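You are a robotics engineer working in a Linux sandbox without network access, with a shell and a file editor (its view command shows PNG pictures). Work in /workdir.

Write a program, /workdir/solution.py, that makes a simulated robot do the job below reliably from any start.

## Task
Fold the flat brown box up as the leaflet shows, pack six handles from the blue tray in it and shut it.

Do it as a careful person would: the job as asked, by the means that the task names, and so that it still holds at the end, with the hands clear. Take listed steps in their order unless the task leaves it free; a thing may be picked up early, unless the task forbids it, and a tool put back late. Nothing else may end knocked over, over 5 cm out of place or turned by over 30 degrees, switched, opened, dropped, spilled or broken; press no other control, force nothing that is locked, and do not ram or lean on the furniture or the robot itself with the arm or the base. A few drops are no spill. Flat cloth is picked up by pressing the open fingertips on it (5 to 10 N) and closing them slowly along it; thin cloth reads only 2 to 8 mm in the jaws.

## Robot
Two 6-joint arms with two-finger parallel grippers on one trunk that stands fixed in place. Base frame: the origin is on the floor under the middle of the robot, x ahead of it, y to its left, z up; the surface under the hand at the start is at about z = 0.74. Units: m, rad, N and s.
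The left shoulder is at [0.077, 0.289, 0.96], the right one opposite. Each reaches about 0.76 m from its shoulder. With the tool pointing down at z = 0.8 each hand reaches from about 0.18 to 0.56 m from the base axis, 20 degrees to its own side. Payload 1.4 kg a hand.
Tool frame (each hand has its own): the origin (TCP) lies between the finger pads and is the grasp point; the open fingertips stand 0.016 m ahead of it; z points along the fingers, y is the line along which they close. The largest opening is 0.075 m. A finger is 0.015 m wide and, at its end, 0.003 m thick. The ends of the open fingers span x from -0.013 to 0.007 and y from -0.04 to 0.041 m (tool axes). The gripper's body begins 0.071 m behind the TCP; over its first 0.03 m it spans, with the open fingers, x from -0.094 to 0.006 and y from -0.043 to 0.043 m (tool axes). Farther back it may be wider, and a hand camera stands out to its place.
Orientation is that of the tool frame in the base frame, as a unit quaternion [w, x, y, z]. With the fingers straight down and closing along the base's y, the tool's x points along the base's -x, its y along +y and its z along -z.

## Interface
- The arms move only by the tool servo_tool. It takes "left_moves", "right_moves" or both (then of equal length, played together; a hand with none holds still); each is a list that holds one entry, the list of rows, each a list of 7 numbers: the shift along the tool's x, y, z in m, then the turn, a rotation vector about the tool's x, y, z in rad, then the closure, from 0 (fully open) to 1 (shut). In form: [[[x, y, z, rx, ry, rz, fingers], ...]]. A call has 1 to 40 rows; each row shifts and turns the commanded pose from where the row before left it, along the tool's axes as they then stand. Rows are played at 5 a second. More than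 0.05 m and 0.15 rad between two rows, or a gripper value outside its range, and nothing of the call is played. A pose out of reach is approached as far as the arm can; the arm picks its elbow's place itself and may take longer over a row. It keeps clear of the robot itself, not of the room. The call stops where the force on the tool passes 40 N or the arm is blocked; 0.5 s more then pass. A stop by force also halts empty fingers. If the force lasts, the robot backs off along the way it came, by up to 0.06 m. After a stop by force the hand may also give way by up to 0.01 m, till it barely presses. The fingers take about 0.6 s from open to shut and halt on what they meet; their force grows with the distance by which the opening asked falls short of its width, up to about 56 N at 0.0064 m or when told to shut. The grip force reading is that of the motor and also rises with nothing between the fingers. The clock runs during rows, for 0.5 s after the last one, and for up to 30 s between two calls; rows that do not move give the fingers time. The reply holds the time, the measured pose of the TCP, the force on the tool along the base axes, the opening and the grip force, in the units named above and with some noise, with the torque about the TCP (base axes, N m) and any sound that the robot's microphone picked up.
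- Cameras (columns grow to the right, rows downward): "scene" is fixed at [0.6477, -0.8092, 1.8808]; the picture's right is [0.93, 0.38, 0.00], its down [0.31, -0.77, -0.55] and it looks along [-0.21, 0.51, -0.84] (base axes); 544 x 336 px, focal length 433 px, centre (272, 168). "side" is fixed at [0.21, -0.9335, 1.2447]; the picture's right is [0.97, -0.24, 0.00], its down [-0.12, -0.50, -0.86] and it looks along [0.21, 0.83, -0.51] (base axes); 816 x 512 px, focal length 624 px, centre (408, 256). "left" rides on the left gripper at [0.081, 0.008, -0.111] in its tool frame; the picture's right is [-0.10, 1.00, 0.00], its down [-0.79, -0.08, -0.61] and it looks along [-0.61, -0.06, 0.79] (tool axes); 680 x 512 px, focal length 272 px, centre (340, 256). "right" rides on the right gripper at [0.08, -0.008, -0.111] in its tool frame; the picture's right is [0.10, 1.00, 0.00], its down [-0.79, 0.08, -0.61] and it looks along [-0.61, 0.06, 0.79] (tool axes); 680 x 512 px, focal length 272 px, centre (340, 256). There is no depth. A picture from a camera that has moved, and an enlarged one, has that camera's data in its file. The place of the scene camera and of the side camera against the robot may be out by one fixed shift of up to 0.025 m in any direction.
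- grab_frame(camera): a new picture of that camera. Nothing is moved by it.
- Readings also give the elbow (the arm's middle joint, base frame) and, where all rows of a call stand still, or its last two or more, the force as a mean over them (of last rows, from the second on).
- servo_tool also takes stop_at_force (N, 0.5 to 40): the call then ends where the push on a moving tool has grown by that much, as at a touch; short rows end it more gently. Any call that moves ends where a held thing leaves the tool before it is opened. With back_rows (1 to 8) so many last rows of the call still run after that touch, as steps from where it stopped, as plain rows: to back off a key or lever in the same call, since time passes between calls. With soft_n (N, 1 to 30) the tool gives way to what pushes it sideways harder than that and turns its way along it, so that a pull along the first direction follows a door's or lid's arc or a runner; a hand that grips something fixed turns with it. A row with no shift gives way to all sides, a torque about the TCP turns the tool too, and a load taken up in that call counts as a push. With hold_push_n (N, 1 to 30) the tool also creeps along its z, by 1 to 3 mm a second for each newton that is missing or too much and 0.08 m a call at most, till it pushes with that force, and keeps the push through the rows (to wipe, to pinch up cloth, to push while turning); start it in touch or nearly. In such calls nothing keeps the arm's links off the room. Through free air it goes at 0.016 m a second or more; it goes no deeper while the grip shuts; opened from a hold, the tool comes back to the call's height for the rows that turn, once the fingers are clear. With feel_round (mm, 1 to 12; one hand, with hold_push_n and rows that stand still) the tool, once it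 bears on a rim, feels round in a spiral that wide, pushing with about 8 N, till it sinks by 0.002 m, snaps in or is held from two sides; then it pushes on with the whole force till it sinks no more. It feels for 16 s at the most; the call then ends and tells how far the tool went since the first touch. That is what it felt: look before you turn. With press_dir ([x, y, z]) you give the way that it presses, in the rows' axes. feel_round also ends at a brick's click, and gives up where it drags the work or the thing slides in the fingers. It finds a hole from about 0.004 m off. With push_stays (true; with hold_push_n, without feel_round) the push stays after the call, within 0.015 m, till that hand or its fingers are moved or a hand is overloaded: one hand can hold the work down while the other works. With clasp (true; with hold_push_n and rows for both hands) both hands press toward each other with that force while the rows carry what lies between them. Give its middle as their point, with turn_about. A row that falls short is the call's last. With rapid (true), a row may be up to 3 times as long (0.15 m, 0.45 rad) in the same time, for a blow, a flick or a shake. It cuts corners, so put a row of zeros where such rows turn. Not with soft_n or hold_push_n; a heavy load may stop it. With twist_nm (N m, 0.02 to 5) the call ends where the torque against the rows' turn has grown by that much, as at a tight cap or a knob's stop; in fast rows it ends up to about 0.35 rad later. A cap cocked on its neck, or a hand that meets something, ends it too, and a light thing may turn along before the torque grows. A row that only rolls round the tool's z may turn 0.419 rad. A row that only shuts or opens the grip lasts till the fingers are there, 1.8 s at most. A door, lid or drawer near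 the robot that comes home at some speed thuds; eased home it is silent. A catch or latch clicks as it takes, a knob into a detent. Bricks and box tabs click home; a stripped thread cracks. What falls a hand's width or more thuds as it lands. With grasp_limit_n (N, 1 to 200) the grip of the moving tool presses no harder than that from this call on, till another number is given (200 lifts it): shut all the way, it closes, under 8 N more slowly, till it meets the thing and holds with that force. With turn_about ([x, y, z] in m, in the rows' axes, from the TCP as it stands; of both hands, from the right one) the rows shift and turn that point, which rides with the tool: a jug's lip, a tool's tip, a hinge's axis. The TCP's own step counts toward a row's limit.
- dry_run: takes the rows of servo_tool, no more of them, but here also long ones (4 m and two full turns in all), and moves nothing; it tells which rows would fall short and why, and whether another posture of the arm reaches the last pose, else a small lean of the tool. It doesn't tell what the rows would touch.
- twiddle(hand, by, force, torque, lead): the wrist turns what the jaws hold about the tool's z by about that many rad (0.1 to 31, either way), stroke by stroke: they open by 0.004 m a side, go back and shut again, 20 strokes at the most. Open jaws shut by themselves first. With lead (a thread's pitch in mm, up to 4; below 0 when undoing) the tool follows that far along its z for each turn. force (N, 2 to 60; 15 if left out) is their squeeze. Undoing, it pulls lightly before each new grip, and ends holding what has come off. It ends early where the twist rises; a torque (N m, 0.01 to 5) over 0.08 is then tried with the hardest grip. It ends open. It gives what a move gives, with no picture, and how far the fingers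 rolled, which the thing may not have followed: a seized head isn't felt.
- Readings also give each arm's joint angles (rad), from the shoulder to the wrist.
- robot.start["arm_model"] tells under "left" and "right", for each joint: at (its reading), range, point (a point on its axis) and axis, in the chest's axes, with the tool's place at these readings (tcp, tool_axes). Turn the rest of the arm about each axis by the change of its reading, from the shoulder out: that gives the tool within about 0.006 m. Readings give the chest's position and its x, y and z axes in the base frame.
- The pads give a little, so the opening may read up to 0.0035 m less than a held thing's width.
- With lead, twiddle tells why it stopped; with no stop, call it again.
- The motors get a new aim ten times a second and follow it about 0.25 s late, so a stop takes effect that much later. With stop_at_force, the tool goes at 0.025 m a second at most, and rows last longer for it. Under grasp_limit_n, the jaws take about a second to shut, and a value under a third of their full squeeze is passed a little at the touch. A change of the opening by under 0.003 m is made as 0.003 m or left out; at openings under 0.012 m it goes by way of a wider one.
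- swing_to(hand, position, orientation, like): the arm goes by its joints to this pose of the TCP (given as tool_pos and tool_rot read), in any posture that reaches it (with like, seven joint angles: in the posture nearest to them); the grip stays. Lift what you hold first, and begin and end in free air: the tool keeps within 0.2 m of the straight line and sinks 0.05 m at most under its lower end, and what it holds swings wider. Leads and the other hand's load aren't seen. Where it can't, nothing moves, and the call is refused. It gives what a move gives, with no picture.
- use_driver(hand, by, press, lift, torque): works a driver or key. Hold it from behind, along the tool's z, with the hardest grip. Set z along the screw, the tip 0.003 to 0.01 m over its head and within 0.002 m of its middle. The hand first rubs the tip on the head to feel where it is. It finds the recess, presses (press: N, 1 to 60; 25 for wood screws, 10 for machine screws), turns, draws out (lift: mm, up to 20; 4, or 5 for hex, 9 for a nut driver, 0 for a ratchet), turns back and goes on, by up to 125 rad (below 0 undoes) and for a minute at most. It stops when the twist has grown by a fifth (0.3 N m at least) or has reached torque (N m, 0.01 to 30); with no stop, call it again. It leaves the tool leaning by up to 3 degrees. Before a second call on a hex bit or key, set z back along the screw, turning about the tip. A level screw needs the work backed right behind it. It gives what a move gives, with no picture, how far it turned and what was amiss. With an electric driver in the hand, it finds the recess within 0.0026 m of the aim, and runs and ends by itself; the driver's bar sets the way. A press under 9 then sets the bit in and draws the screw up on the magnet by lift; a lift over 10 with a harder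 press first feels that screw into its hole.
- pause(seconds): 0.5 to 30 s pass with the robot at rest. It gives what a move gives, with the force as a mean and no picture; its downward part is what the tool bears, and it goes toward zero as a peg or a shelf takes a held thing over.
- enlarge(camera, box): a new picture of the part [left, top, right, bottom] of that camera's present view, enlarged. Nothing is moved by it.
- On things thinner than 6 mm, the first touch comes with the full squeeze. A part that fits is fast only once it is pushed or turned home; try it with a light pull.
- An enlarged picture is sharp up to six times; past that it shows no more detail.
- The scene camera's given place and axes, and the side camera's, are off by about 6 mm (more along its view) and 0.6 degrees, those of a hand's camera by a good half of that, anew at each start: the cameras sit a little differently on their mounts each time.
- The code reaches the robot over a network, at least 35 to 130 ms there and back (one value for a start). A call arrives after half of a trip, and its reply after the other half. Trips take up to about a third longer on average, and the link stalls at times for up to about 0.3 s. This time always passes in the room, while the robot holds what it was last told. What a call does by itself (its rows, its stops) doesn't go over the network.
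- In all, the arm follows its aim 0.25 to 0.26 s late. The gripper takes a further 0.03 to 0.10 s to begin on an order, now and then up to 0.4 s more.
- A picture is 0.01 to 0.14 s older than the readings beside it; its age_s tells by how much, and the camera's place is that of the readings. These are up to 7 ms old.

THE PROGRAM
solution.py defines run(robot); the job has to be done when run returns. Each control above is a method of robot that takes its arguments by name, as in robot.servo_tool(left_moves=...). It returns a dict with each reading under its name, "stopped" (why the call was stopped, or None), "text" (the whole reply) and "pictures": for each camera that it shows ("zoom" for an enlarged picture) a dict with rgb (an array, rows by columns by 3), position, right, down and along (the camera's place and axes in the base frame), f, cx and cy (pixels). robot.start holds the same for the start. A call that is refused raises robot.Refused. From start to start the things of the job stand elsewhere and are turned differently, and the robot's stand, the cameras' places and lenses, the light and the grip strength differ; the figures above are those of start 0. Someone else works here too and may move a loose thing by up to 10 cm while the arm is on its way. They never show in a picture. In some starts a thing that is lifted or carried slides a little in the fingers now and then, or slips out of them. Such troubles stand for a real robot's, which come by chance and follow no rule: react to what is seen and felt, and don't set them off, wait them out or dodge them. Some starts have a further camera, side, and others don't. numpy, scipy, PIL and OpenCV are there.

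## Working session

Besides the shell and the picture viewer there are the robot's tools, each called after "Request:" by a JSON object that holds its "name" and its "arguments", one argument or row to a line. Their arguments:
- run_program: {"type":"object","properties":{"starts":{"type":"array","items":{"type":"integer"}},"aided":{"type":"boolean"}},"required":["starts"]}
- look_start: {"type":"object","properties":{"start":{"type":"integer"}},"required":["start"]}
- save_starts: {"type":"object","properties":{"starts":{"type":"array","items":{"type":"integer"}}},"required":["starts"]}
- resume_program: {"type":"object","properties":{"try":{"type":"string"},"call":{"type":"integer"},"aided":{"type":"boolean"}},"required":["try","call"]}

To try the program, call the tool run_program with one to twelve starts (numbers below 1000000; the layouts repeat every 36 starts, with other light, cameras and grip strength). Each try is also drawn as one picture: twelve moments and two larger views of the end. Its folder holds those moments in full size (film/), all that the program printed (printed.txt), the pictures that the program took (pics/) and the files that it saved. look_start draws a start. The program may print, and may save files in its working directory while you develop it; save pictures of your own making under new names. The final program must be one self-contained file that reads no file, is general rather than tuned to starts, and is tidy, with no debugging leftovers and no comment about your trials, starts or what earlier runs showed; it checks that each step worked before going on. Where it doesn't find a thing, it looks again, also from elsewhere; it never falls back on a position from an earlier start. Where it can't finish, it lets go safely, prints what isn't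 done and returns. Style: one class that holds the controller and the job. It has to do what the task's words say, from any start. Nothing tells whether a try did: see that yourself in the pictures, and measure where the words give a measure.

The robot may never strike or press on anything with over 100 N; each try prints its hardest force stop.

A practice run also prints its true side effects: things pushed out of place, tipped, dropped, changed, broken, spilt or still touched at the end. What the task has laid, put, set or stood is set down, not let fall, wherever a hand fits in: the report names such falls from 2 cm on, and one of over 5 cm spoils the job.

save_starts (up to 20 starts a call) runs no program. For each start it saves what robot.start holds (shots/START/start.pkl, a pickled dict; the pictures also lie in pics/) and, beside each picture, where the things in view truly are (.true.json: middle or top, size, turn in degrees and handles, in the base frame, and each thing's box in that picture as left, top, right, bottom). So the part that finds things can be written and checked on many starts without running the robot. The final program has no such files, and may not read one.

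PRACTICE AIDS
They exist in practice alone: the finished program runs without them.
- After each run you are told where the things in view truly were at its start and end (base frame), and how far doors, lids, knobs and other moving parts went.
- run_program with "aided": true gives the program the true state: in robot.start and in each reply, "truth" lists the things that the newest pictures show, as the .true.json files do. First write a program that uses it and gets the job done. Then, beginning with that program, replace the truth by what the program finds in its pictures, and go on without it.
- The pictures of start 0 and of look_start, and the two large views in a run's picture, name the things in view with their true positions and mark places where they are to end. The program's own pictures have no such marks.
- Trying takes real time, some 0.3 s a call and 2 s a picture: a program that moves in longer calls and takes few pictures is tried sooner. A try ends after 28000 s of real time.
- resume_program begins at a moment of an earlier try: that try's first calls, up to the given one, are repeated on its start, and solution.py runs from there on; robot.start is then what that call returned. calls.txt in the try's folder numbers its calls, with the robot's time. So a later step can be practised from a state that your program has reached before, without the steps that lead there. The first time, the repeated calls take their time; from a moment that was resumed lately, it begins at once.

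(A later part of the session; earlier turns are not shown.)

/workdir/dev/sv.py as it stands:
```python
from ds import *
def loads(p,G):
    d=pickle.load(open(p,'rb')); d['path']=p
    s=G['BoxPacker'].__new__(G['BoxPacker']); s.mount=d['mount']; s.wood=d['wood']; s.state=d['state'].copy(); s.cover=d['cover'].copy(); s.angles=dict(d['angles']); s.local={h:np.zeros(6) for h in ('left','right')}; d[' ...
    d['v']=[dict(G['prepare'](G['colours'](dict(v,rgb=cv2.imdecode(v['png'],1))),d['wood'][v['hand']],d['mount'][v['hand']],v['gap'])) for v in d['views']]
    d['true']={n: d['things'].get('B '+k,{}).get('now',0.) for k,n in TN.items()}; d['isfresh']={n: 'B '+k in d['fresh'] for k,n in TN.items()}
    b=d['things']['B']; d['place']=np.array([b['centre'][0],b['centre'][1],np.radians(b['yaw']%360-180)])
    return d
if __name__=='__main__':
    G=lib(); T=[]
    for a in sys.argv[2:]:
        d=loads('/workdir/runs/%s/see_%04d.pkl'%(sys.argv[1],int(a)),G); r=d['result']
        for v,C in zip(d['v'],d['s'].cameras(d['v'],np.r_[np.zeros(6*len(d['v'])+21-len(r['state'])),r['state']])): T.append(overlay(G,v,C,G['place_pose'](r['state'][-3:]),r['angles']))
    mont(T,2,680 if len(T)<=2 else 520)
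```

View /tmp/m.png

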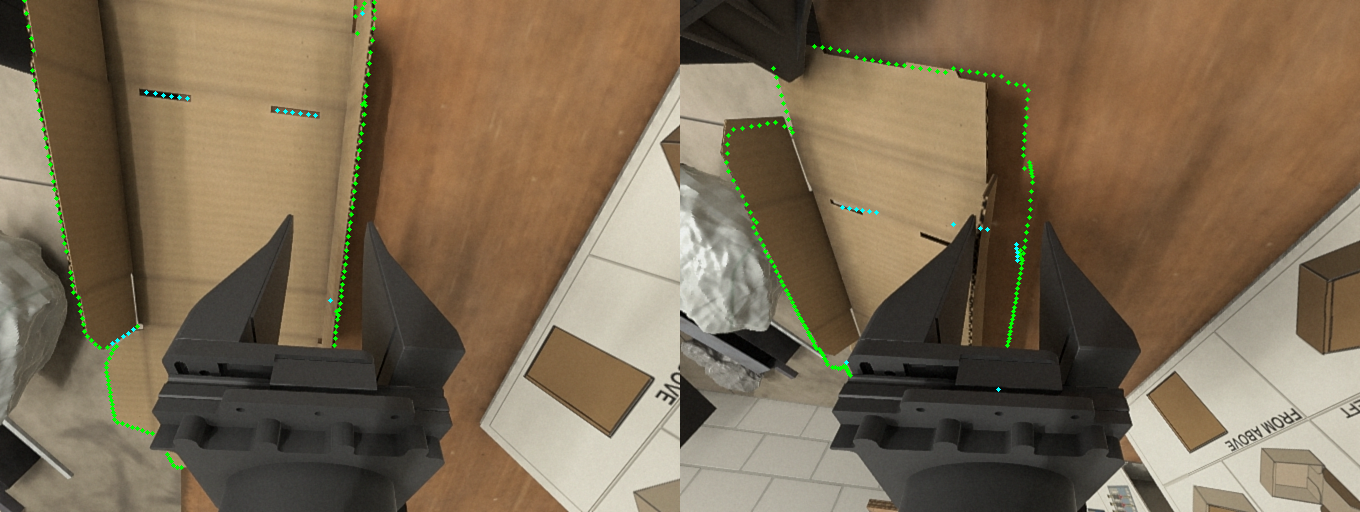

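```bash
cd /workdir; grep -v "^-- ck" runs/093_start2/log.txt | cut -c1-190 | awk 'NR<4 || /survey|arrange/ {print; next} {a[NR]=$0} END{for(i=NR-62;i<=NR;i++) if(i in a) print a[i]}'
```

```text
   seen #3 r sh 0.97 good 129 moved 72 6 -12 err 3 1 1.2 |
   survey  0.325
   choose right (0, 1, 0) room 0.28 free 47
   survey  0.325
   arrange  [ 505. -171.   -8.] [ 390. -200.    4.]
   survey  0.325
   arrange  [ 380. -204.   -2.] [ 390. -190.    4.]
   survey  0.325
   arrange  [ 452. -227.   36.] [ 390. -190.    4.]
   survey  0.325
   arrange  [ 393. -192.    4.] [ 420. -190.    2.]
   survey  0.325
   arrange  [ 419. -185.    3.] [ 380. -200.    4.]
   survey  0.325
   survey  0.325
   survey  0.325
   seen #233 r sh 0.67 good 82 moved -5 3 1 err -5 3 1.0 ffe 89(62) |
off     r #233 carried [ 415. -187.    3.] [-69 -4 71|-99 -3 71] F -3 -2 0 gap 30.1 g 0 box 420 -190 2 t0 
   choose right (((-108.5, -111), -1, 0), 0, 157) room 0.68 free 3 apart 27 share 1.00
   choose left ((0, 160), (0, 12), 90) room 0.43 free 33 apart 27 share 1.00
   seen #236 l sh 0.85 good 112 moved 1 -0 -0 err -3 3 0.8 ffe 89(62) |
pinned  l #240 [0 161 1] F -0 0 11  
   seen #241 r sh 0.83 good 82 moved -0 -0 0 err -4 3 0.8 ffe 89(62) |
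pinch   r #245 near back ear [-89 -111 22|-87 -111 22] F 0 -0 0 gap 2.1 g 52 
over    r #247 near back ear [-69 -35 24|-71 -34 24] F 1 3 12 gap 2.1 g 52 
off     r #253 near back ear [-58 -83 67|-59 -58 67] F 0 0 1 gap 25.1 g 0 box 419 -190 2 t0 nbe=92
   choose right (((-108.5, 111), -1, -12), 0, 157) room 0.44 free 1 apart 28 share 1.00
   choose left ((55, 160), (0, 23), 180) room 0.25 free 17 apart 28 share 1.00
   seen #256 l sh 0.81 good 113 moved 1 1 -0 err -1 3 0.8 ffe 89(62) |
pinned  l #260 [55 162 -1] F 1 -1 12  
   seen #261 r sh 0.67 good 64 moved 0 1 -0 err -1 3 0.7 ffe 89(62) |
pinch   r #264 near front ear [-87 111 24|-89 111 24] F 2 1 0 gap 2.1 g 52 
over    r #266 near front ear [-74 38 21|-72 39 21] F 0 -0 11 gap 2.1 g 52 
   seen #272 r sh 0.84 good 183 moved 1 1 0 err 0 5 0.8 ffe 89(62) | nfe 92
off     r #272 near front ear [-67 57 67|-66 82 67] F 0 -0 -1 gap 25.1 g 0 box 419 -190 2 t0 nfe=91
   choose right ('near side', 0, 1, 0) room 0.52 free 16
   seen #283 r sh 0.71 good 96 moved -0 0 0 err 0 5 0.8 ffe 89(62) |
hold    r #287 [-89 -0 20|-91 -0 20] F 0 -1 0 gap 2.1 g 52 
   seen #295 r sh 0.62 good 78 moved -5 -1 0 err -5 3 0.4 ffe 88(62) |
off     r #295 carried [ 375. -201.    4.] [-72 -1 73|-102 -1 74] F -1 -2 -1 gap 30.1 g 0 box 380 -204 4 t0 
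   choose left (10, 1, -12) room 0.82 free 2 apart 38 share 1.00
   choose right ('far side', 0, 1, 0) room 0.29 free 17 apart 38 share 1.00
   seen #297 r sh 0.77 good 117 moved 2 -0 -0 err -3 3 0.4 ffe 88(62) |
hold    r #300 [91 -0 21|93 -0 20] F -2 0 -0 gap 2.1 g 52 
   seen #303 l sh 0.82 good 141 moved 0 -1 0 err -2 3 0.5 ffe 88(62) |
st      l #315 [-10 73 78] F 2 -2 -2  
   seen #320 l sh 0.76 good 144 moved -1 -4 1 err -1 4 0.6 front 15(0) ffe 88(62) | front 15
off     l #320 [-7 169 107] F 0 0 -1  box 377 -210 5 t0 rim=28 fs=82
   choose left (10, 1, -12) room 0.81 free 3 apart 29 share 1.00
   choose right ('far side', 0, 1, 10) room 0.51 free 5 apart 29 share 1.00
   seen #332 r sh 0.66 good 100 moved 0 -1 -0 err -0 3 0.6 front 15(0) ffe 88(62) |
hold    r #334 [87 0 23|89 0 23] F -2 -0 0 gap 2.1 g 52 
   seen #337 l sh 0.77 good 127 moved -0 -0 0 err -1 4 0.7 front 15(0) ffe 88(62) |
st      l #350 [-11 73 78] F -1 1 -1  
   seen #355 l sh 0.75 good 144 moved 1 -3 0 err -1 4 1.0 front 18(0) ffe 89(63) | front 18
off     l #355 [-12 168 106] F 0 -1 -2  box 379 -214 5 t0 rim=31
   choose left (10, 1, -12) room 0.81 free 3 apart 29 share 1.00
   choose right ('far side', 0, 1, 10) room 0.53 free 5 apart 29 share 1.00
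   seen #367 r sh 0.70 good 107 moved 0 -1 -0 err -0 4 1.0 front 18(0) ffe 89(63) |
hold    r #369 [87 0 23|89 0 22] F -0 -0 1 gap 2.1 g 52 
   seen #372 l sh 0.79 good 129 moved 0 -0 0 err -1 3 1.0 front 17(0) ffe 89(63) |
st      l #385 [-12 73 77] F -2 2 1  
   seen #390 l sh 0.73 good 138 moved 3 -3 0 err -2 5 1.1 front 18(0) ffe 89(63) | front 18
off     l #390 [-13 170 107] F 1 0 -0  box 383 -218 5 t0 
   choose left (10, 1, -12) room 0.83 free 3 apart 30 share 1.00
   choose right ('far side', 0, 1, 10) room 0.54 free 5 apart 30 share 1.00
   seen #402 r sh 0.75 good 114 moved 1 -1 0 err -1 4 1.1 front 18(0) ffe 89(63) |
hold    r #404 [87 -0 23|89 -0 23] F -0 0 0 gap 2.1 g 51 
   seen #407 l sh 0.76 good 130 moved -1 -1 0 err -3 3 1.3 front 17(0) ffe 89(63) |
st      l #419 [-11 73 76] F -0 1 0  
   seen #424 l sh 0.73 good 142 moved 2 0 0 err -1 4 1.3 front 19(0) ffe 89(63) | front 19
off     l #424 [-11 165 105] F 2 -0 -1  box 384 -219 5 t0 rim=32
END box 384 -219 5 t0 
UNFINISHED the front wall is not raised
```

```bash
cd /workdir; grep -v "^-- ck" runs/093_start2/log.txt | cut -c1-190 | head -90 | tail -86 | grep -v "^   choose right (0\|^st" | head -70
```

```text
   choose left ((0, 84), (-15, 32), 225) room 0.12 free 12 apart 24 share 0.71
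pinned  l #38 [-3 84 -1] F 2 0 11  
   seen #44 r sh 0.79 good 65 moved 8 -2 1 err -2 4 -0.3 ns 49(42) | ns 49
off     r #58 near side [-63 -1 88|-103 1 88] F -0 1 -1 gap 39.6 g 0 box 509 -176 -9 t0 ns=82
   survey  0.325
   arrange  [ 505. -171.   -8.] [ 390. -200.    4.]
   choose right ('near side', 0, 1, 0) room 0.61 free 16
hold    r #72 [-88 -0 20|-90 -0 20] F -1 -0 0 gap 2.1 g 52 
off     r #80 carried [ 386. -201.    4.] [-73 -2 72|-103 -2 72] F 1 1 -1 gap 30.1 g 0 box 391 -203 4 t0 
off     r #88 nipped [14 1 47|87 1 62] F 1 -1 -2 gap 74.5 g 0 box 390 -204 4 t0 fs=13
   choose left ((np.float64(-40.0), 84), (0, 23), 180) room 0.62 free 11 apart 23 share 1.00
pinned  l #96 [-38 86 -1] F -2 -0 14  
off     r #116 far side [59 5 91|99 6 90] F -0 -0 -1 gap 39.6 g 0 box 379 -208 -3 t0 fs=82
   survey  0.325
   arrange  [ 380. -204.   -2.] [ 390. -190.    4.]
   choose right ('far side', 0, 1, 0) room 0.34 free 16
hold    r #129 [87 1 21|89 1 21] F -2 -1 1 gap 2.1 g 52 
off     r #137 carried [ 393. -190.    4.] [67 0 71|97 0 70] F 0 -1 -1 gap 30.1 g 0 box 390 -196 3 t0 
   choose right (((108.5, 111), 1, -12), 0, 157) room 0.19 free -6 apart 30 share 1.00
   choose left ((-55, 160), (-15, 20), 225) room 0.48 free 8 apart 30 share 1.00
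pinned  l #144 [-54 162 0] F 1 -1 11  
pinch   r #149 far front ear [86 110 22|88 110 22] F -2 -0 0 gap 2.1 g 52 
over    r #151 far front ear [85 63 21|83 64 21] F 0 1 14 gap 2.3 g 51 
   NOTE 153 right hand out of reach, approached as far as the arm can: row 1 (row 1: the arm can't take that pose from this posture; short by 0.0 m and 0.105 rad)
   lost  out of reach
   seen #170 l sh 0.86 good 208 moved 61 -35 31 err -1 6 0.9 ffe 90(62) | fs 79 ffe 90
   survey  0.325
   arrange  [ 452. -227.   36.] [ 390. -190.    4.]
   choose right ('near side', 0, -1, 0) room 0.27 free 16
   seen #182 r sh 0.74 good 96 moved -1 -2 -0 err -2 5 0.7 ffe 90(62) |
hold    r #184 [-90 0 23|-88 0 23] F -0 -1 2 gap 2.1 g 52 
   seen #193 r sh 0.78 good 116 moved 0 -1 1 err -6 3 1.8 ffe 89(62) ns 91(80) |
off     r #193 carried [ 390. -191.    5.] [-117 -0 71|-87 -1 69] F -0 -1 -0 gap 30.1 g 0 box 396 -194 3 t0 fs=78 ffe=62
   choose right (((108.5, -111), 1, 12), 0, 157) room 0.42 free 2 apart 64 share 1.00
   choose left ((0, 160), (0, 12), 180) room 0.60 free 13 apart 64 share 1.00
   seen #196 l sh 0.65 good 101 moved 0 1 -0 err -5 4 1.8 ffe 89(62) |
pinned  l #200 [1 161 -0] F 1 -2 10  
   seen #201 r sh 0.85 good 86 moved 3 -4 0 err -2 -0 1.8 ffe 89(62) |
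pinch   r #204 far back ear [93 -112 21|91 -112 22] F 0 -1 -0 gap 2.1 g 52 
over    r #206 far back ear [68 -34 21|70 -33 20] F -2 2 10 gap 2.1 g 52 
   seen #212 r sh 0.77 good 108 moved -1 2 -0 err -3 2 1.5 ffe 89(62) | fbe 91
off     r #212 far back ear [57 -85 74|57 -60 73] F -0 -1 -1 gap 25.1 g 0 box 396 -194 3 t0 fs=74 fbe=91
   survey  0.325
   arrange  [ 393. -192.    4.] [ 420. -190.    2.]
   choose right ('near side', 0, 1, 0) room 0.68 free 16
   seen #223 r sh 0.68 good 88 moved -0 1 -0 err -3 3 1.3 ffe 89(62) |
hold    r #226 [-88 -1 20|-90 -1 19] F 0 1 0 gap 2.1 g 52 
   seen #233 r sh 0.67 good 82 moved -5 3 1 err -5 3 1.0 ffe 89(62) |
off     r #233 carried [ 415. -187.    3.] [-69 -4 71|-99 -3 71] F -3 -2 0 gap 30.1 g 0 box 420 -190 2 t0 
   choose right (((-108.5, -111), -1, 0), 0, 157) room 0.68 free 3 apart 27 share 1.00
   choose left ((0, 160), (0, 12), 90) room 0.43 free 33 apart 27 share 1.00
   seen #236 l sh 0.85 good 112 moved 1 -0 -0 err -3 3 0.8 ffe 89(62) |
pinned  l #240 [0 161 1] F -0 0 11  
   seen #241 r sh 0.83 good 82 moved -0 -0 0 err -4 3 0.8 ffe 89(62) |
pinch   r #245 near back ear [-89 -111 22|-87 -111 22] F 0 -0 0 gap 2.1 g 52 
over    r #247 near back ear [-69 -35 24|-71 -34 24] F 1 3 12 gap 2.1 g 52 
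off     r #253 near back ear [-58 -83 67|-59 -58 67] F 0 0 1 gap 25.1 g 0 box 419 -190 2 t0 nbe=92
   choose right (((-108.5, 111), -1, -12), 0, 157) room 0.44 free 1 apart 28 share 1.00
   choose left ((55, 160), (0, 23), 180) room 0.25 free 17 apart 28 share 1.00
   seen #256 l sh 0.81 good 113 moved 1 1 -0 err -1 3 0.8 ffe 89(62) |
pinned  l #260 [55 162 -1] F 1 -1 12  
   seen #261 r sh 0.67 good 64 moved 0 1 -0 err -1 3 0.7 ffe 89(62) |
pinch   r #264 near front ear [-87 111 24|-89 111 24] F 2 1 0 gap 2.1 g 52 
over    r #266 near front ear [-74 38 21|-72 39 21] F 0 -0 11 gap 2.1 g 52 
   seen #272 r sh 0.84 good 183 moved 1 1 0 err 0 5 0.8 ffe 89(62) | nfe 92
off     r #272 near front ear [-67 57 67|-66 82 67] F 0 -0 -1 gap 25.1 g 0 box 419 -190 2 t0 nfe=91
   survey  0.325
   arrange  [ 419. -185.    3.] [ 380. -200.    4.]
   choose right ('near side', 0, 1, 0) room 0.52 free 16
   seen #283 r sh 0.71 good 96 moved -0 0 0 err 0 5 0.8 ffe 89(62) |
```

```bash
cd /workdir; sed -n 148,158p runs/093_start2/calls.txt | cut -c1-160; ls runs/093_start2/see_01[5-9]* ; cd dev; python3 sv.py 093_start2 170 196 272
```

```text
148 292.7 s servo_tool
149 294.3 s servo_tool
150 299.6 s servo_tool
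151 305.3 s pause
152 308.3 s servo_tool
153 310.3 s servo_tool
154 311.1 s servo_tool
155 311.9 s servo_tool
156 313.4 s servo_tool
157 314.2 s servo_tool
158 315.6 s servo_tool
runs/093_start2/see_0170.pkl
runs/093_start2/see_0182.pkl
runs/093_start2/see_0193.pkl
runs/093_start2/see_0196.pkl
```

View /tmp/m.png

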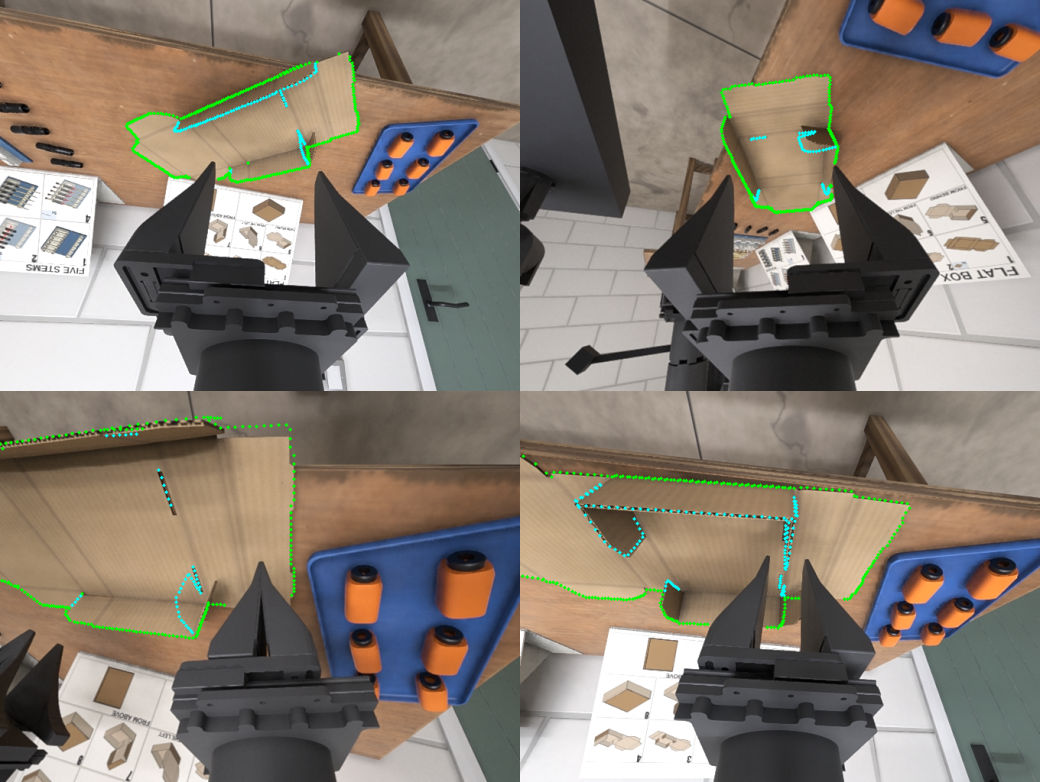

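```bash
cd /workdir; cat src/b_vis.py
```

```text
# ---------------------------------------------------------------- the blank

CARD = 0.0028


def blank_panels():
    """The panels of the blank: parent, a point of the crease, the way out from it, outline (mm)."""
    both = lambda half: half + [(-u, v) for u, v in half[::-1]]
    table = {
        'base': (None, (0, 0), 0, both([(86.5, -76.5), (86.5, 76.5)])),
        'front': ('base', (0, 76.5), 90, both([(88, 76.5), (88, 124.7)])),
        'rim': ('front', (0, 124.7), 90, both([(83.3, 124.7), (83, 131.5)])),
        'inner': ('rim', (0, 131.5), 90, both([(83, 131.5), (80.3, 176.5)])),
        'back': ('base', (0, -76.5), -90, both([(86.5, -124.7), (86.5, -76.5)])),
        'lid': ('back', (0, -124.7), -90, both([(82, -267), (82, -124.7)])),
        'flap': ('lid', (0, -267), -90, both([(64.7, -305), (77, -267)])),
    }
    for name, k in (('far', 1), ('near', -1)):
        flip = lambda points: [(k * u, v) for u, v in points][::k]
        table[name + ' side'] = ('base', (k * 86.5, 0), 90 - 90 * k,
                                 flip([(86.5, -73.1), (134.4, -73.1), (134.4, 73.1), (86.5, 73.1)]))
        table[name + ' front ear'] = (name + ' side', (k * 110, 73.1), 90,
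                                      flip([(89.5, 73.1), (132, 73.1), (132, 113), (122, 132), (89.5, 132)]))
        table[name + ' back ear'] = (name + ' side', (k * 110, -73.1), -90,
                                     flip([(89.5, -127), (122, -127), (132, -107), (132, -73.1), (89.5, -73.1)]))
        table[name + ' wing'] = ('lid', (k * 82, -200), 90 - 90 * k,
                                 flip([(82, -258), (121.3, -243), (121.3, -173), (113, -156), (105, -143),
                                       (95, -133), (82, -127.5)]))
    panels = {}
    for name, (parent, point, way, outline) in table.items():
        corners = np.c_[A(outline) / 1000, np.full(len(outline), CARD / 2)]
        panels[name] = dict(parent=parent, point=A([point[0] / 1000, point[1] / 1000, CARD / 2]), way=rad(way),
                            axis=cross(rot(UP * rad(way))[:, 0], UP), corners=corners,
                            chain=(panels[parent]['chain'] + [name]) if parent else [])
    return panels


PANELS = blank_panels()
NAMES = list(PANELS)
HINGES = NAMES[1:]
# How far each kind of panel may be folded, and the step in which it is searched.
SWINGS = dict(side=(0, 112, 2), ear=(-12, 115, 3), wing=(-12, 115, 3), flap=(-24, 115, 3), front=(0, 98, 2), rim=(0, 100, 3),
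              inner=(-5, 112, 3), back=(0, 100, 2), lid=(-10, 135, 1.5))


def edge_samples(step=0.005):
    """Points along every panel's outline and along the slots: place, direction, panel, kind."""
    rows = []
    for k, (name, panel) in enumerate(PANELS.items()):
        creases = [p for n, p in PANELS.items() if p['parent'] and name in (n, p['parent'])]
        lines = [(a, b, None) for a, b in zip(panel['corners'], np.roll(panel['corners'], -1, 0))]
        if name == 'base':
            lines += [(A([u, 0.0698, CARD]), A([u + 0.034, 0.0698, CARD]), SLOT) for u in (-0.064, 0.030)]
        for a, b, kind in lines:
            length = norm(b - a)
            folded = any(max(norm(cross(q - p['point'], p['axis'])) for q in (a, b)) < 0.001
                         for p in creases)
            count = int(length / step)
            for t in (np.arange(count) + 0.5) / max(count, 1):
                point = a + (b - a) * t
                if name == 'inner' and point[1] > 0.176 and 0.03 < abs(point[0]) < 0.064:
                    point = point + [0, 0.0025, 0]
                rows.append([*point, *(b - a) / length, k, kind or (CREASE if folded else CUT)])
    rows = A(rows)
    return rows[:, :3], rows[:, 3:6], rows[:, 6].astype(int), rows[:, 7].astype(int)


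CREASE, CUT, SLOT = range(3)
EDGE_POINT, EDGE_WAY, EDGE_PANEL, EDGE_KIND = edge_samples()


def face_samples(name, step=0.014):
    """Points spread over a panel's face."""
    corners = PANELS[name]['corners'][:, :2]
    grid = itertools.product(*[np.arange(low + step / 2, high, step) for low, high in zip(corners.min(0), corners.max(0))])
    return A([(u, v, CARD / 2) for u, v in grid if cv2.pointPolygonTest(np.float32(corners), (u, v), False) > 0]).reshape(-1, 3)


PANEL_POINTS = {name: np.vstack([EDGE_POINT[EDGE_PANEL == k], face_samples(name)]) for k, name in enumerate(NAMES)}


def carried_by(hinge):
    return [k for k, name in enumerate(NAMES) if hinge in PANELS[name]['chain']]


def panel_poses(B, angles):
    """For each panel, the map from the flat blank to where it is now."""
    poses = {'base': B}
    for name in HINGES:
        panel = PANELS[name]
        poses[name] = poses[panel['parent']] @ turn_about(panel['point'], panel['axis'] * rad(angles[name]))
    return poses


def behind(lengths, angles, short, roll):
    """Where a leaning fingertip backs a row of panels, this far short of their end (mm, in the first crease's frame)."""
    way = lambda angle: A([np.cos(rad(angle)), np.sin(rad(angle))])
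    totals = np.cumsum(angles)
    end = [0, 1.4] + way(totals) @ lengths
    return end - short * way(max(totals[-1], 100 + roll)) + 1.4 * way(totals[-1] - 90)


CORNERS = A([np.pad(panel['corners'], ((0, 7 - len(panel['corners'])), (0, 0)), 'edge') for panel in PANELS.values()])
INWARD = cross(UP, np.roll(CORNERS, -1, 1) - CORNERS)


def card_hits(poses, eye, points):
    """For each panel, how far along the ray from eye to each point it is met (1 is at the point)."""
    origin, rays = (eye - poses[:, None, :3, 3]) @ poses[:, :3, :3], (points - eye) @ poses[:, :3, :3]
    t = (CARD / 2 - origin[..., 2]) / (rays[..., 2] + 1e-12)
    inside = INWARD @ (origin + rays * t[..., None]).transpose(0, 2, 1) >= np.sum(CORNERS * INWARD, 2, keepdims=True)
    return np.where(inside.all(1) & (t > 0), t, np.inf)


# ---------------------------------------------------------------- the pictures

def colours(picture):
    """Adds the colour planes that the searches use."""
    rgb = cv2.GaussianBlur(picture['rgb'].astype(np.float32), (0, 0), 0.8)
    red, green, blue = rgb[..., 0], rgb[..., 1], rgb[..., 2]
    orange = (red - blue > 0.64 * red + 2) & (green < 0.63 * red)
    brown = (red - blue > 0.2 * red + 3) & (green > blue) & ~orange
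    hue = (green - (red + blue) / 2) / np.maximum(red - blue, 8) - np.maximum(red - 150, 0) / 1600
    return dict(picture, hue=hue, light=np.log(rgb.mean(2) + 6), brown=brown,
                orange=orange, blue=blue - red > 0.3 * blue + 5, warmth=(red - blue) / (red + 1))


def wood_colour(view):
    """The table's hue, warmth and light in a picture that shows a good deal of it; card is yellower and paler."""
    hue = cv2.GaussianBlur(view['hue'], (0, 0), 2)
    lit = cv2.erode(np.uint8(view['brown'] & (view['warmth'] > 0.36)), np.ones((11, 11))) > 0
    counts, steps = np.histogram(hue[lit], 50, (-0.25, 0.25))
    first = np.argmax(counts > min(1500, counts.max() / 4))
    wood = lit & (abs(hue - steps[first + counts[first:first + 5].argmax()] - 0.005) < 0.025)
    return [float(np.median(view[plane][wood])) for plane in ('hue', 'warmth', 'light')]


def prepare(view, wood, mount, gap):
    """Adds how much each pixel looks like card (1) or like what lies behind it (-1), and what may hide the card."""
    black = (view['warmth'] < wood[1] - 0.2) & (view['light'] < wood[2] - 0.35) & ~view['blue']
    lit = np.clip((view['light'] - wood[2] + 1.5) / 0.6, 0, 1)
    hidden = cv2.morphologyEx(np.uint8(black & (lit > 0.1)), cv2.MORPH_OPEN, np.ones((5, 5)))
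    for k in (1, -1):
        cv2.fillConvexPoly(hidden, cv2.convexHull(np.int32(pixels(view, mount, (FINGER + [0, gap / 2, 0]) * [1, k, 1]))), 1)
    other = cv2.dilate(hidden | (view['orange'] & (lit > 0.8)), np.ones((5, 5)))
    card = lit * np.clip(np.minimum((view['hue'] - wood[0]) / 0.04 - 1, (view['warmth'] - wood[1] + 0.2) / 0.05), -1.2, 1.2)
    shrunk = lambda plane: cv2.resize(plane, None, fx=0.25, fy=0.25, interpolation=cv2.INTER_AREA)
    grip = np.clip((view['warmth'] - wood[1] - 0.07) / 0.07, -1, 1) * np.where(view['orange'], lit, lit ** 3)
    return dict(view, card=card, other=other, handle=np.where(hidden > 0, 0, grip), coarse=np.clip(1.5 * shrunk(card), -1, 1) * shrunk(1 - other))


def pixels(view, C, points):
    local = (A(points) - C[:3, 3]) @ C[:3, :3]
    return local[..., :2] / np.maximum(local[..., 2:], 1e-3) * view['f'] + [view['cx'], view['cy']]


def sample(plane, uv, outside=None):
    """A plane's values at pixel places; beyond its border, the nearest ones or a given value."""
    border = dict(borderMode=cv2.BORDER_REPLICATE) if outside is None else dict(borderValue=outside)
    if not uv.size:
        return np.zeros(uv.shape[:-1])
    places = np.float32(np.clip(uv, -1e4, 1e4) - 0.5).reshape(-1, uv.shape[-2], 2)
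    return cv2.remap(plane.view(np.uint8) if plane.dtype == bool else plane, places, None, cv2.INTER_LINEAR, **border).reshape(uv.shape[:-1])


def silhouette(view, C, B, angles):
    """Which pixels of the coarse picture the box covers."""
    poses = inv(C) @ A(list(panel_poses(B, angles).values()))
    local = CORNERS @ poses[:, :3, :3].transpose(0, 2, 1) + poses[:, None, :3, 3]
    mask = np.zeros(view['coarse'].shape, np.uint8)
    for corners in local[local[..., 2].max(1) > 0.02]:
        if corners[:, 2].min() < 0.02:
            corners = np.linspace(corners, np.roll(corners, -1, 0), 12, axis=1).reshape(-1, 3)
            corners = corners[corners[:, 2] > 0.02]
        uv = corners[:, :2] / corners[:, 2:] * view['f'] + [view['cx'], view['cy']]
        cv2.fillConvexPoly(mask, np.int32(uv * 2 - 4), 1, shift=3)
    return mask > 0


def visible_edges(view, C, B, angles, only=None):
    """The card's edges that this camera should see: outlines against the table, and cut edges before card."""
    poses = A(list(panel_poses(B, angles).values()))
    index = np.arange(len(EDGE_KIND)) if only is None else np.flatnonzero(np.isin(EDGE_PANEL, only))
    T = poses[EDGE_PANEL[index]]
    point = np.einsum('nij,nj->ni', T[:, :3, :3], EDGE_POINT[index]) + T[:, :3, 3]
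    way, normal = np.einsum('nij,nj->ni', T[:, :3, :3], EDGE_WAY[index]), T[:, :3, 2]
    eye = C[:3, 3]
    ray = point - eye
    across = cross(way, ray)
    across /= norm(across, axis=1, keepdims=True)
    across *= np.sign(np.sum(across * cross(way, normal), 1) + 1e-12)[:, None]
    rim = point + normal * (CARD / 2 * np.sign(np.sum(normal * across, 1)))[:, None]
    distance = norm(ray, axis=1)
    hidden = card_hits(poses, eye, point)
    hidden[EDGE_PANEL[index], np.arange(len(index))] = np.inf
    seen = (hidden.min(0) > 1 - 0.004 / distance) & (ray @ C[:3, 2] > 0.04)
    beyond = np.minimum(*[card_hits(poses, eye, rim + across * gap).min(0) for gap in (0.0012, 0.004)])
    kind = EDGE_KIND[index]
    outline = np.isinf(beyond) & (kind != SLOT)
    before_card = (kind == SLOT) | (np.isfinite(beyond) & ((beyond - 1) * distance > np.where(kind == CUT, 0.008, 0.02)))
    point = np.where((outline | (kind == CREASE))[:, None], rim, point)
    uv = pixels(view, C, point)
    along = pixels(view, C, point + way * 1e-4) - uv
    along /= norm(along, axis=1, keepdims=True) + 1e-12
    out = np.c_[-along[:, 1], along[:, 0]]
    out *= np.sign(np.sum(out * (pixels(view, C, point + across * 1e-4) - uv), 1))[:, None]
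    keep = seen & (outline | before_card) & (sample(view['other'], uv, 1) == 0)
    found = dict(point=point, uv=uv, along=along, out=out, outline=outline, panel=EDGE_PANEL[index])
    crowd = np.maximum(1 - cdist(uv[keep], uv[keep]) / 7, 0).sum(1)
    return dict({key: value[keep] for key, value in found.items()}, worth=1 / crowd), poses


def edge_response(view, edges, reach):
    """How much like the expected edge the picture looks across each one; 1 is a clear edge."""
    offsets = np.arange(-reach - 4, reach + 4.01, 0.5)
    if not len(edges['uv']):
        return offsets[8:-8], np.zeros((0, len(offsets) - 16))
    line = edges['uv'][:, None] + offsets[None, :, None] * edges['out'][:, None]
    band = line[None] + A([-2.0, 0, 2.0])[:, None, None, None] * edges['along'][None, :, None]
    card, light = sample(view['card'], band).mean(0), sample(view['light'], band).mean(0)
    run = lambda plane, kernel: cv2.filter2D(plane, -1, A([kernel], np.float32), borderType=cv2.BORDER_REPLICATE)
    step = run(card, np.r_[np.ones(4), 0, -np.ones(4)] / 4)
    dark = np.minimum(run(light, np.r_[np.ones(4) / 4, np.zeros(2), -np.ones(5) / 5, np.zeros(6)]),
                      run(light, np.r_[np.zeros(6), -np.ones(5) / 5, np.zeros(2), np.ones(4) / 4])) / 0.10
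    shade = abs(run(light, np.r_[np.ones(4), 0, -np.ones(4)] / 4)) / 0.25
    response = np.where(edges['outline'][:, None], np.maximum(step, np.minimum(shade, 0.55)), np.maximum(dark, np.minimum(shade, 0.9)))
    response[sample(view['other'], line, 1) > 0] = 0
    return offsets[8:-8], response[:, 8:-8]


def edge_score(view, C, B, angles, only, reach):
    """Edges found where a state of the box puts them count for it, missing ones against."""
    edges, _ = visible_edges(view, C, B, angles, only)
    offsets, response = edge_response(view, edges, reach)
    best = (np.clip(response, 0, 1) * (1 - 0.3 * (offsets / reach) ** 2)).max(1)
    return float(np.sum((best - 0.45) * edges['worth']))


def area_score(view, C, B, angles):
    """Card seen where a state of the box puts it counts for it, and all else that is seen there against."""
    return 0.05 * float(view['coarse'][silhouette(view, C, B, angles)].sum())


def scan_hinges(shots, B, angles, hinges):
    """Turns each hinge through its range and keeps the angle that the pictures (view and camera) speak for most."""
    for name in hinges:
        now, swing = angles[name], np.arange(*SWINGS[name.split()[-1]])
        tries = [angles] + [dict(angles, **{name: angle}) for angle in swing]
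        if name == 'back':
            coarse = [dict(angles, back=back, lid=lid) for back in range(0, 95, 10) for lid in range(0, 135, 10)]
            tries += [dict(angles, back=angle, lid=angles['lid'] + now - angle) for angle in swing]
            tries += sorted(coarse, key=lambda tried: -sum(area_score(*shot, B, tried) for shot in shots))[:5]
        angles = max(tries, key=lambda tried: sum(area_score(*shot, B, tried) + edge_score(*shot, B, tried, carried_by(name), 3)
                                                  for shot in shots) - min(abs(tried[name] - now) / 5, 4))
    return angles


def scan_places(shots, card, about):
    """The few places on the table at which these points of card fall on most card in the pictures."""
    places = A(list(itertools.product(np.arange(0.26, 0.66, 0.012), np.arange(-0.48, 0.12, 0.012), [0])), float)
    rated = []
    for turn in about + rad(np.arange(-42, 43, 6)):
        points = places[:, None] + move(place_pose([0, 0, turn]), card[::len(card) // 160 + 1])
        scores = sum(sample(view['coarse'], pixels(view, C, points) / 4, 0).sum(1) for view, C in shots)
        rated += [(scores[k], places[k] + [0, 0, turn]) for k in np.argsort(-scores)[:30]]
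    best = []
    for _, place in sorted(rated, key=lambda entry: -entry[0]):
        if len(best) < 3 and all(norm((place - other) * [1, 1, 0.12]) > 0.028 for other in best):
            best.append(place)
    return best


def fit_box(views, cameras, state, cover, angles, free, reaches):
    """Fits the state and the hinges (free gives their spreads in degrees) to the pictures.

    The state ends with the box's place; cameras gives the cameras' poses for a state.
    """
    count = len(state)
    prior = np.r_[state, rad([angles[name] for name in HINGES])]
    known = np.diag(np.r_[np.zeros(count), rad([free[name] for name in HINGES]) ** -2.0])
    known[:count, :count] = inv(cover)
    x, start = prior.copy(), cameras(state)
    swings = A([[difference(*pair) / 1e-5 for pair in zip(cameras(state + step), start)] for step in np.eye(count)[:-3] * 1e-5])
    for reach in reaches:
        rows = [edge_rows(view, C, swings[:, k], place_pose(x[count - 3:count]), angles, reach)
                for k, (view, C) in enumerate(zip(views, cameras(x[:count])))]
        J, miss, strength, worth, outline = (np.concatenate(part) for part in zip(*rows))
        trust = (strength > 0.5) * worth * np.where(outline, 1, 0.3) / max(1.5, reach / 2) ** 2
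        change = np.zeros(len(x))
        for _ in range(5):
            weight = trust / (1 + ((miss - J @ change) / max(0.8, reach / 4)) ** 2)
            information = J.T @ (J * weight[:, None]) + known
            change = np.linalg.solve(information, J.T @ (weight * miss) + known @ (prior - x))
        x += change
        angles = dict(zip(HINGES, deg(x[count:])))
    good = float(worth @ ((strength > 0.5) & (abs(miss - J @ change) < 1.5)))
    return dict(state=x[:count], cover=inv(information)[:count, :count], angles=angles, good=good, share=good / (worth.sum() + 1))


def edge_rows(view, C, swings, B, angles, reach):
    """For each edge in view: how it moves with the state and the hinges, its miss, its clearness, its worth and its kind."""
    edges, poses = visible_edges(view, C, B, angles)
    P = edges['point']
    pull = np.stack([np.sum((pixels(view, C, P + e) - edges['uv']) * edges['out'], 1) / 1e-5 for e in np.eye(3) * 1e-5], 1)
    motions = [-swing[:3] - cross(swing[3:], P - C[:3, 3]) for swing in swings]
    motions += [A([1.0, 0, 0]), A([0, 1.0, 0]), cross(UP, P - B[:3, 3])]
    for name, T in zip(HINGES, poses[1:]):
        moved = np.isin(edges['panel'], carried_by(name))
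        motions.append(cross(T[:3, :3] @ PANELS[name]['axis'], P - move(T, PANELS[name]['point'])) * moved[:, None])
    J = np.stack([np.sum(pull * motion, 1) for motion in motions], 1)
    return J, *edge_misses(view, edges, reach), edges['worth'], edges['outline']


def edge_misses(view, edges, reach):
    """How far across itself each edge lies from the likeliest edge in the picture, and how clear that one is."""
    offsets, response = edge_response(view, edges, reach)
    rows, last = np.arange(len(response)), len(offsets) - 2
    j = np.clip((np.minimum(response, 1.0) + 0.1 * response - 0.2 * abs(offsets) / reach).argmax(1), 1, last)
    for _ in range(3):
        j = np.clip(j + (response[rows, j + 1] > response[rows, j]) - (response[rows, j - 1] > response[rows, j]), 1, last)
    a, b, c = response[rows, j - 1], response[rows, j], response[rows, j + 1]
    return offsets[j] + np.clip(0.25 * (a - c) / np.minimum(a - 2 * b + c, -1e-6), -0.5, 0.5), b


HANDLE_HEIGHT = TABLE + 0.017
HANDLE = A([(x, y * k, z) for along, girth in ((17, 14), (21, 9)) for y in (along,) for k in (1, -1)
            for x, z in girth * A([(np.cos(a), np.sin(a)) for a in rad(np.arange(22.5, 360, 45))]) * 1.1])[:, [1, 0, 2]] / 1000


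def find_handles(view, C):
    """The handles in a picture, as x, y, z and heading; each is fitted to the largest orange patch that is left."""
    def covered(handle):
        outline = cv2.convexHull(np.int32(pixels(view, C, move(pose(handle[:3], rot(UP * handle[3])), HANDLE)) * 8 - 4))
        return cv2.fillConvexPoly(np.zeros((2 * half, 2 * half), np.uint8), outline - 8 * A([u - half, v - half], np.int32), 1, shift=3) > 0

    def climb(handle):
        score = lambda tried: window[covered(tried)].sum()
        for size in (8, 4, 4, 2, 2, 1, 1, 0.5):
            for way in (mm(1, 0, 0, 0), mm(0, 1, 0, 0), A([0, 0, 0, 0.05])):
                handle = max((handle + k * size * way for k in (0, 1, -1)), key=score)
        return score(handle), handle

    half, found = 110, []
    left = cv2.copyMakeBorder(np.float32(view['handle']), *[half] * 4, cv2.BORDER_CONSTANT, value=0)
    for _ in range(14):
        depth = cv2.distanceTransform(cv2.morphologyEx(np.uint8(left > 0.5), cv2.MORPH_CLOSE, np.ones((3, 3))), cv2.DIST_L2, 3)
        v, u = A(np.unravel_index(depth.argmax(), depth.shape)) - half
        if depth.max() < 4:
            break
        window, ray = left[v:v + 2 * half, u:u + 2 * half], C[:3, :3] @ [u - view['cx'], v - view['cy'], view['f']]
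        centre = C[:3, 3] + ray * (HANDLE_HEIGHT - C[2, 3]) / min(ray[2], -1)
        score, handle = max((climb(np.r_[centre, heading]) for heading in rad([-60, -15, 30, 75])), key=lambda tried: tried[0])
        inside = covered(handle)
        if score > 0.4 * inside.sum() > 80:
            found.append(handle)
        window[cv2.dilate(np.uint8(inside), np.ones((3, 3))) > 0] = 0
        cv2.circle(window, (half, half), int(depth.max()), 0, -1)
    return found


FINGER = A([[6.3, 23.3, -60], [6.3, 23.4, -50], [6.3, 15.6, -31], [6.3, 7.5, -12], [6.3, 2.6, 15.3], [6.3, 0, 15.3],
            [-5.7, 0, 15.3], [-23.4, 0, -8], [-42.9, 0, -38]]) / 1000


def fit_mount(view, mount, gap):
    """Corrects the camera's place on the hand by the outline of the open fingers."""
    points, ways = [], []
    for k in (1, -1):
        corners = (FINGER + [0, gap / 2, 0]) * [1, k, 1]
        for a, b, count in zip(corners, corners[1:], (1, 5, 5, 8, 2, 4, 6, 6)):
            points += [a + (b - a) * t for t in (np.arange(count) + 0.5) / count]
            ways += [unit(b - a) * k] * count
    points, ways = A(points), A(ways)
    light = cv2.GaussianBlur(view['rgb'].max(2).astype(np.float32), (0, 0), 0.6)
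    shifted = lambda x: pose(mount[:3, 3] + x[:3], mount[:3, :3] @ rot(x[3:]))
    spread, x = np.r_[[0.003] * 3, [0.0045] * 3], np.zeros(6)
    for reach in (20, 14, 10, 6, 4, 3, 3):
        uv = pixels(view, shifted(x), points)
        along = pixels(view, shifted(x), points + ways * 1e-4) - uv
        out = np.c_[-along[:, 1], along[:, 0]] / norm(along, axis=1, keepdims=True)
        offsets = np.arange(-reach, reach + 0.01, 0.25)
        across = lambda shift: sample(light, uv[:, None] + (offsets + shift)[None, :, None] * out[:, None])
        response = across(1) - across(-1)
        miss, clear = offsets[response.argmax(1)], response.max(1) > 12
        J = np.stack([np.sum((pixels(view, shifted(x + e), points) - uv) * out, 1) / 1e-5 for e in np.eye(6) * 1e-5], 1)
        change = np.zeros(6)
        for _ in range(5):
            weight = clear / 0.36 / (1 + ((miss - J @ change) / max(0.4, reach / 6)) ** 2)
            change = np.linalg.solve(J.T @ (J * weight[:, None]) + np.diag(spread ** -2.0), J.T @ (weight * miss) - x / spread ** 2)
        x += change
    return shifted(x)


def camera_pose(picture):
    return pose(picture['position'], np.c_[picture['right'], picture['down'], picture['along']])
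```

```bash
cd /workdir; ls runs/093_start2/ck_*; grep -v "^-- ck" runs/093_start3/log.txt | cut -c1-170 | grep -v "^   choose" | awk '/near front ear \[/ && /^off/ {p=1} p' | head -90
```

```text
runs/093_start2/ck_116.pkl
runs/093_start2/ck_14.pkl
runs/093_start2/ck_170.pkl
runs/093_start2/ck_212.pkl
runs/093_start2/ck_24.pkl
runs/093_start2/ck_253.pkl
runs/093_start2/ck_272.pkl
runs/093_start2/ck_32.pkl
runs/093_start2/ck_320.pkl
runs/093_start2/ck_355.pkl
runs/093_start2/ck_390.pkl
runs/093_start2/ck_424.pkl
runs/093_start2/ck_58.pkl
runs/093_start2/ck_88.pkl
runs/093_start2/ck_9.pkl
off     r #197 near front ear [-67 59 68|-66 84 68] F -0 0 -1 gap 25.2 g 0 box 397 -261 6 t0 nfe=92
   survey  0.235
   arrange  [ 396. -264.    6.] [ 390. -270.    8.]
hold    r #212 [89 0 20|90 0 20] F 0 1 1 gap 2.0 g 51 
off     r #221 carried [ 391. -271.    8.] [65 1 70|95 1 69] F 1 -0 -1 gap 30.0 g 0 box 389 -268 8 t0 
hold    r #227 [86 1 21|88 1 20] F 0 -0 0 gap 2.0 g 52 
st      l #243 [-9 74 79] F -1 3 1  
off     l #248 [-11 166 105] F -0 -1 -1  box 390 -271 8 t0 front=41
   survey  0.235
   arrange  [ 391. -270.    8.] [ 390. -210.  -26.]
hold    r #263 [87 0 19|85 0 19] F 1 0 0 gap 2.0 g 51 
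off     r #271 carried [ 390. -212.  -26.] [101 2 73|71 2 73] F -0 -0 0 gap 30.0 g 0 box 390 -210 -26 t0 
hold    r #276 [87 -21 21|85 -21 21] F -1 1 -0 gap 2.0 g 51 
st      l #295 [-12 43 42|-13 80 27] F -3 2 7 gap 39.2 g 0 
st      l #304 [-18 55 14|-18 80 13] F 0 -1 3 gap 25.2 g 2 
   NOTE 305 left hand out of reach, approached as far as the arm can: row 1 (row 1: the arm can't take that pose from this posture; short by 0.01 m and 0.017 rad)
   lost  out of reach
   seen #318 l sh 0.77 good 220 moved -4 7 1 err 2 -0 -0.7 front 90(52) | front 90 rim 4 inner 3
   survey  0.235
   arrange  [ 383. -211.  -25.] [ 410. -180.  -26.]
   seen #330 r sh 0.68 good 96 moved -1 -2 -0 err 2 -2 -0.8 front 91(52) |
hold    r #333 [-90 -20 21|-92 -20 20] F -1 0 -1 gap 2.0 g 51 
   seen #341 r sh 0.61 good 83 moved -3 -2 -1 err -3 -1 0.0 front 91(51) |
off     r #341 carried [ 407. -182.  -27.] [-67 -17 72|-97 -18 73] F 0 -0 -2 gap 30.0 g 0 box 410 -181 -27 t0 front=51 rim=57 inner=32 nfe=89
   seen #343 r sh 0.73 good 88 moved 3 -2 -0 err -0 -3 -0.0 front 91(51) |
hold    r #347 [91 1 23|89 1 23] F -1 -0 1 gap 2.0 g 51 
   seen #350 l sh 0.70 good 123 moved 1 1 -0 err 1 -1 -0.3 front 91(51) |
st      l #363 [-13 38 40|-13 73 25] F 2 -4 7 gap 38.4 g 0 
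st      l #372 [-17 55 13|-17 80 13] F -0 0 1 gap 25.6 g 0 
st      l #375 0 [-22 73 -0] F -1 -1 12  
st      l #376 18 0 [-22 73 -0] F 0 -0 13  
st      l #377 12 0 [-22 73 -0] F 0 -0 12  
st      l #378 8 0 [-22 73 -0] F 0 -1 13  
st      l #381 0 [-28 75 -0] F -1 -1 14  
st      l #382 18 0 [-28 75 -0] F -0 -0 13  
st      l #383 12 0 [-28 75 -0] F -1 -0 14  
st      l #384 8 0 [-28 75 -0] F -1 -0 13  
st      l #387 0 [-27 74 -1] F -0 -1 16  
st      l #388 18 0 [-27 74 -1] F -0 -0 17  
st      l #389 12 0 [-27 74 -1] F -1 -1 16  
st      l #390 8 0 [-27 74 -1] F -0 -0 17  
   seen #393 l sh 0.73 good 183 moved 11 21 11 err 0 -5 0.3 front -2(32) fs 87(78) | front -2 rim 2 inner 113
   lost  the box has moved
   seen #401 l sh 0.86 good 272 moved -1 0 -0 err -1 -4 0.2 | front 36 rim -6 inner 83
   survey  0.235
hold    r #417 [-90 -23 22|-92 -23 21] F 1 0 0 gap 2.0 g 51 
st      l #430 [-9 41 62|-9 76 47] F -3 5 20 gap 38.4 g 0 
st      l #439 [-8 52 47|-8 79 47] F -3 3 18 gap 26.8 g 2 
st      l #442 0 [-3 72 45] F -1 2 22  
st      l #443 18 0 [-3 72 45] F -2 2 22  
st      l #444 12 0 [-3 72 45] F -1 1 23  
st      l #445 8 0 [-3 72 45] F -1 2 23  
st      l #448 0 [-2 73 44] F -1 0 23  
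st      l #449 18 0 [-2 73 44] F -1 1 23  
st      l #450 12 0 [-2 73 44] F -2 1 24  
st      l #451 8 0 [-2 73 44] F -1 1 23  
st      l #454 0 [-2 73 43] F -2 1 26  
st      l #455 18 0 [-2 72 43] F -2 2 25  
st      l #456 12 0 [-2 72 43] F -3 2 25  
st      l #457 8 0 [-2 72 43] F -1 1 25  
   seen #460 l sh 0.74 good 120 moved 11 6 -1 err -0 -5 0.5 front -6(32) ns 90(82) | front -6 rim 39 inner 105
off     l #460 [-5 11 130|-3 77 118] F 3 -2 -0 gap 67.6 g 0 box 426 -172 -18 t0 front=32 rim=61 inner=36
   survey  0.235
   seen #472 r sh 0.75 good 119 moved -0 -0 -0 err -0 -5 0.2 front -6(32) |
hold    r #474 [88 -21 23|90 -21 23] F -2 -0 0 gap 2.0 g 51 
   seen #477 l sh 0.51 good 123 moved -2 -5 -1 err -2 -9 -0.6 front -6(32) |
st      l #487 [-12 54 57|-13 91 43] F -5 8 19 gap 38.8 g 0 
st      l #496 [-19 51 10|-18 76 9] F 0 1 2 gap 25.6 g 0 
st      l #499 0 [-20 75 5] F -1 -1 13  
st      l #500 18 0 [-20 75 5] F 0 -1 13  
st      l #501 12 0 [-20 75 5] F -0 -0 13  
st      l #502 8 0 [-20 75 5] F -1 -0 13  
st      l #505 0 [-22 74 4] F 1 -1 13  
st      l #506 18 0 [-22 74 4] F -0 -1 13  
st      l #507 12 0 [-22 74 4] F 0 -1 14  
st      l #508 8 0 [-22 74 4] F 0 -0 14  
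st      l #511 0 [-22 75 3] F -1 -1 16  
st      l #512 18 0 [-22 75 3] F 0 -1 17  
st      l #513 12 0 [-22 75 3] F 1 0 17  
st      l #514 8 0 [-22 75 3] F 1 -1 16  
   seen #517 l sh 0.64 good 141 moved -3 -1 5 err 1 -2 0.1 fs 87(74) ns 88(76) | front 18 rim 83 inner 105
off     l #517 [-12 31 85|-5 98 77] F 1 -1 -1 gap 67.6 g 0 box 421 -179 -14 t0 front=12 rim=133 inner=48 fs=74 ns=76 ffe=82 nfe=94
   survey  0.235
   arrange  [ 422. -181.  -14.] [ 390. -190.  -26.]
   seen #529 r sh 0.60 good 84 moved -1 -1 0 err 0 -3 0.2 |
hold    r #532 [-86 1 21|-89 1 21] F -0 -0 0 gap 2.4 g 51 
   seen #541 r sh 0.63 good 71 moved 3 0 1 err -1 -3 -1.2 ns 90(76) |
off     r #541 carried [ 393. -190.  -25.] [-92 -4 71|-122 -2 73] F -1 -2 1 gap 30.4 g 0 box 394 -187 -24 t0 nfe=92
   seen #543 r sh 0.53 good 68 moved -7 1 0 err -8 -2 -1.0 ns 86(76) |
hold    r #547 [-84 -22 23|-86 -22 23] F 1 0 0 gap 2.4 g 51 
```

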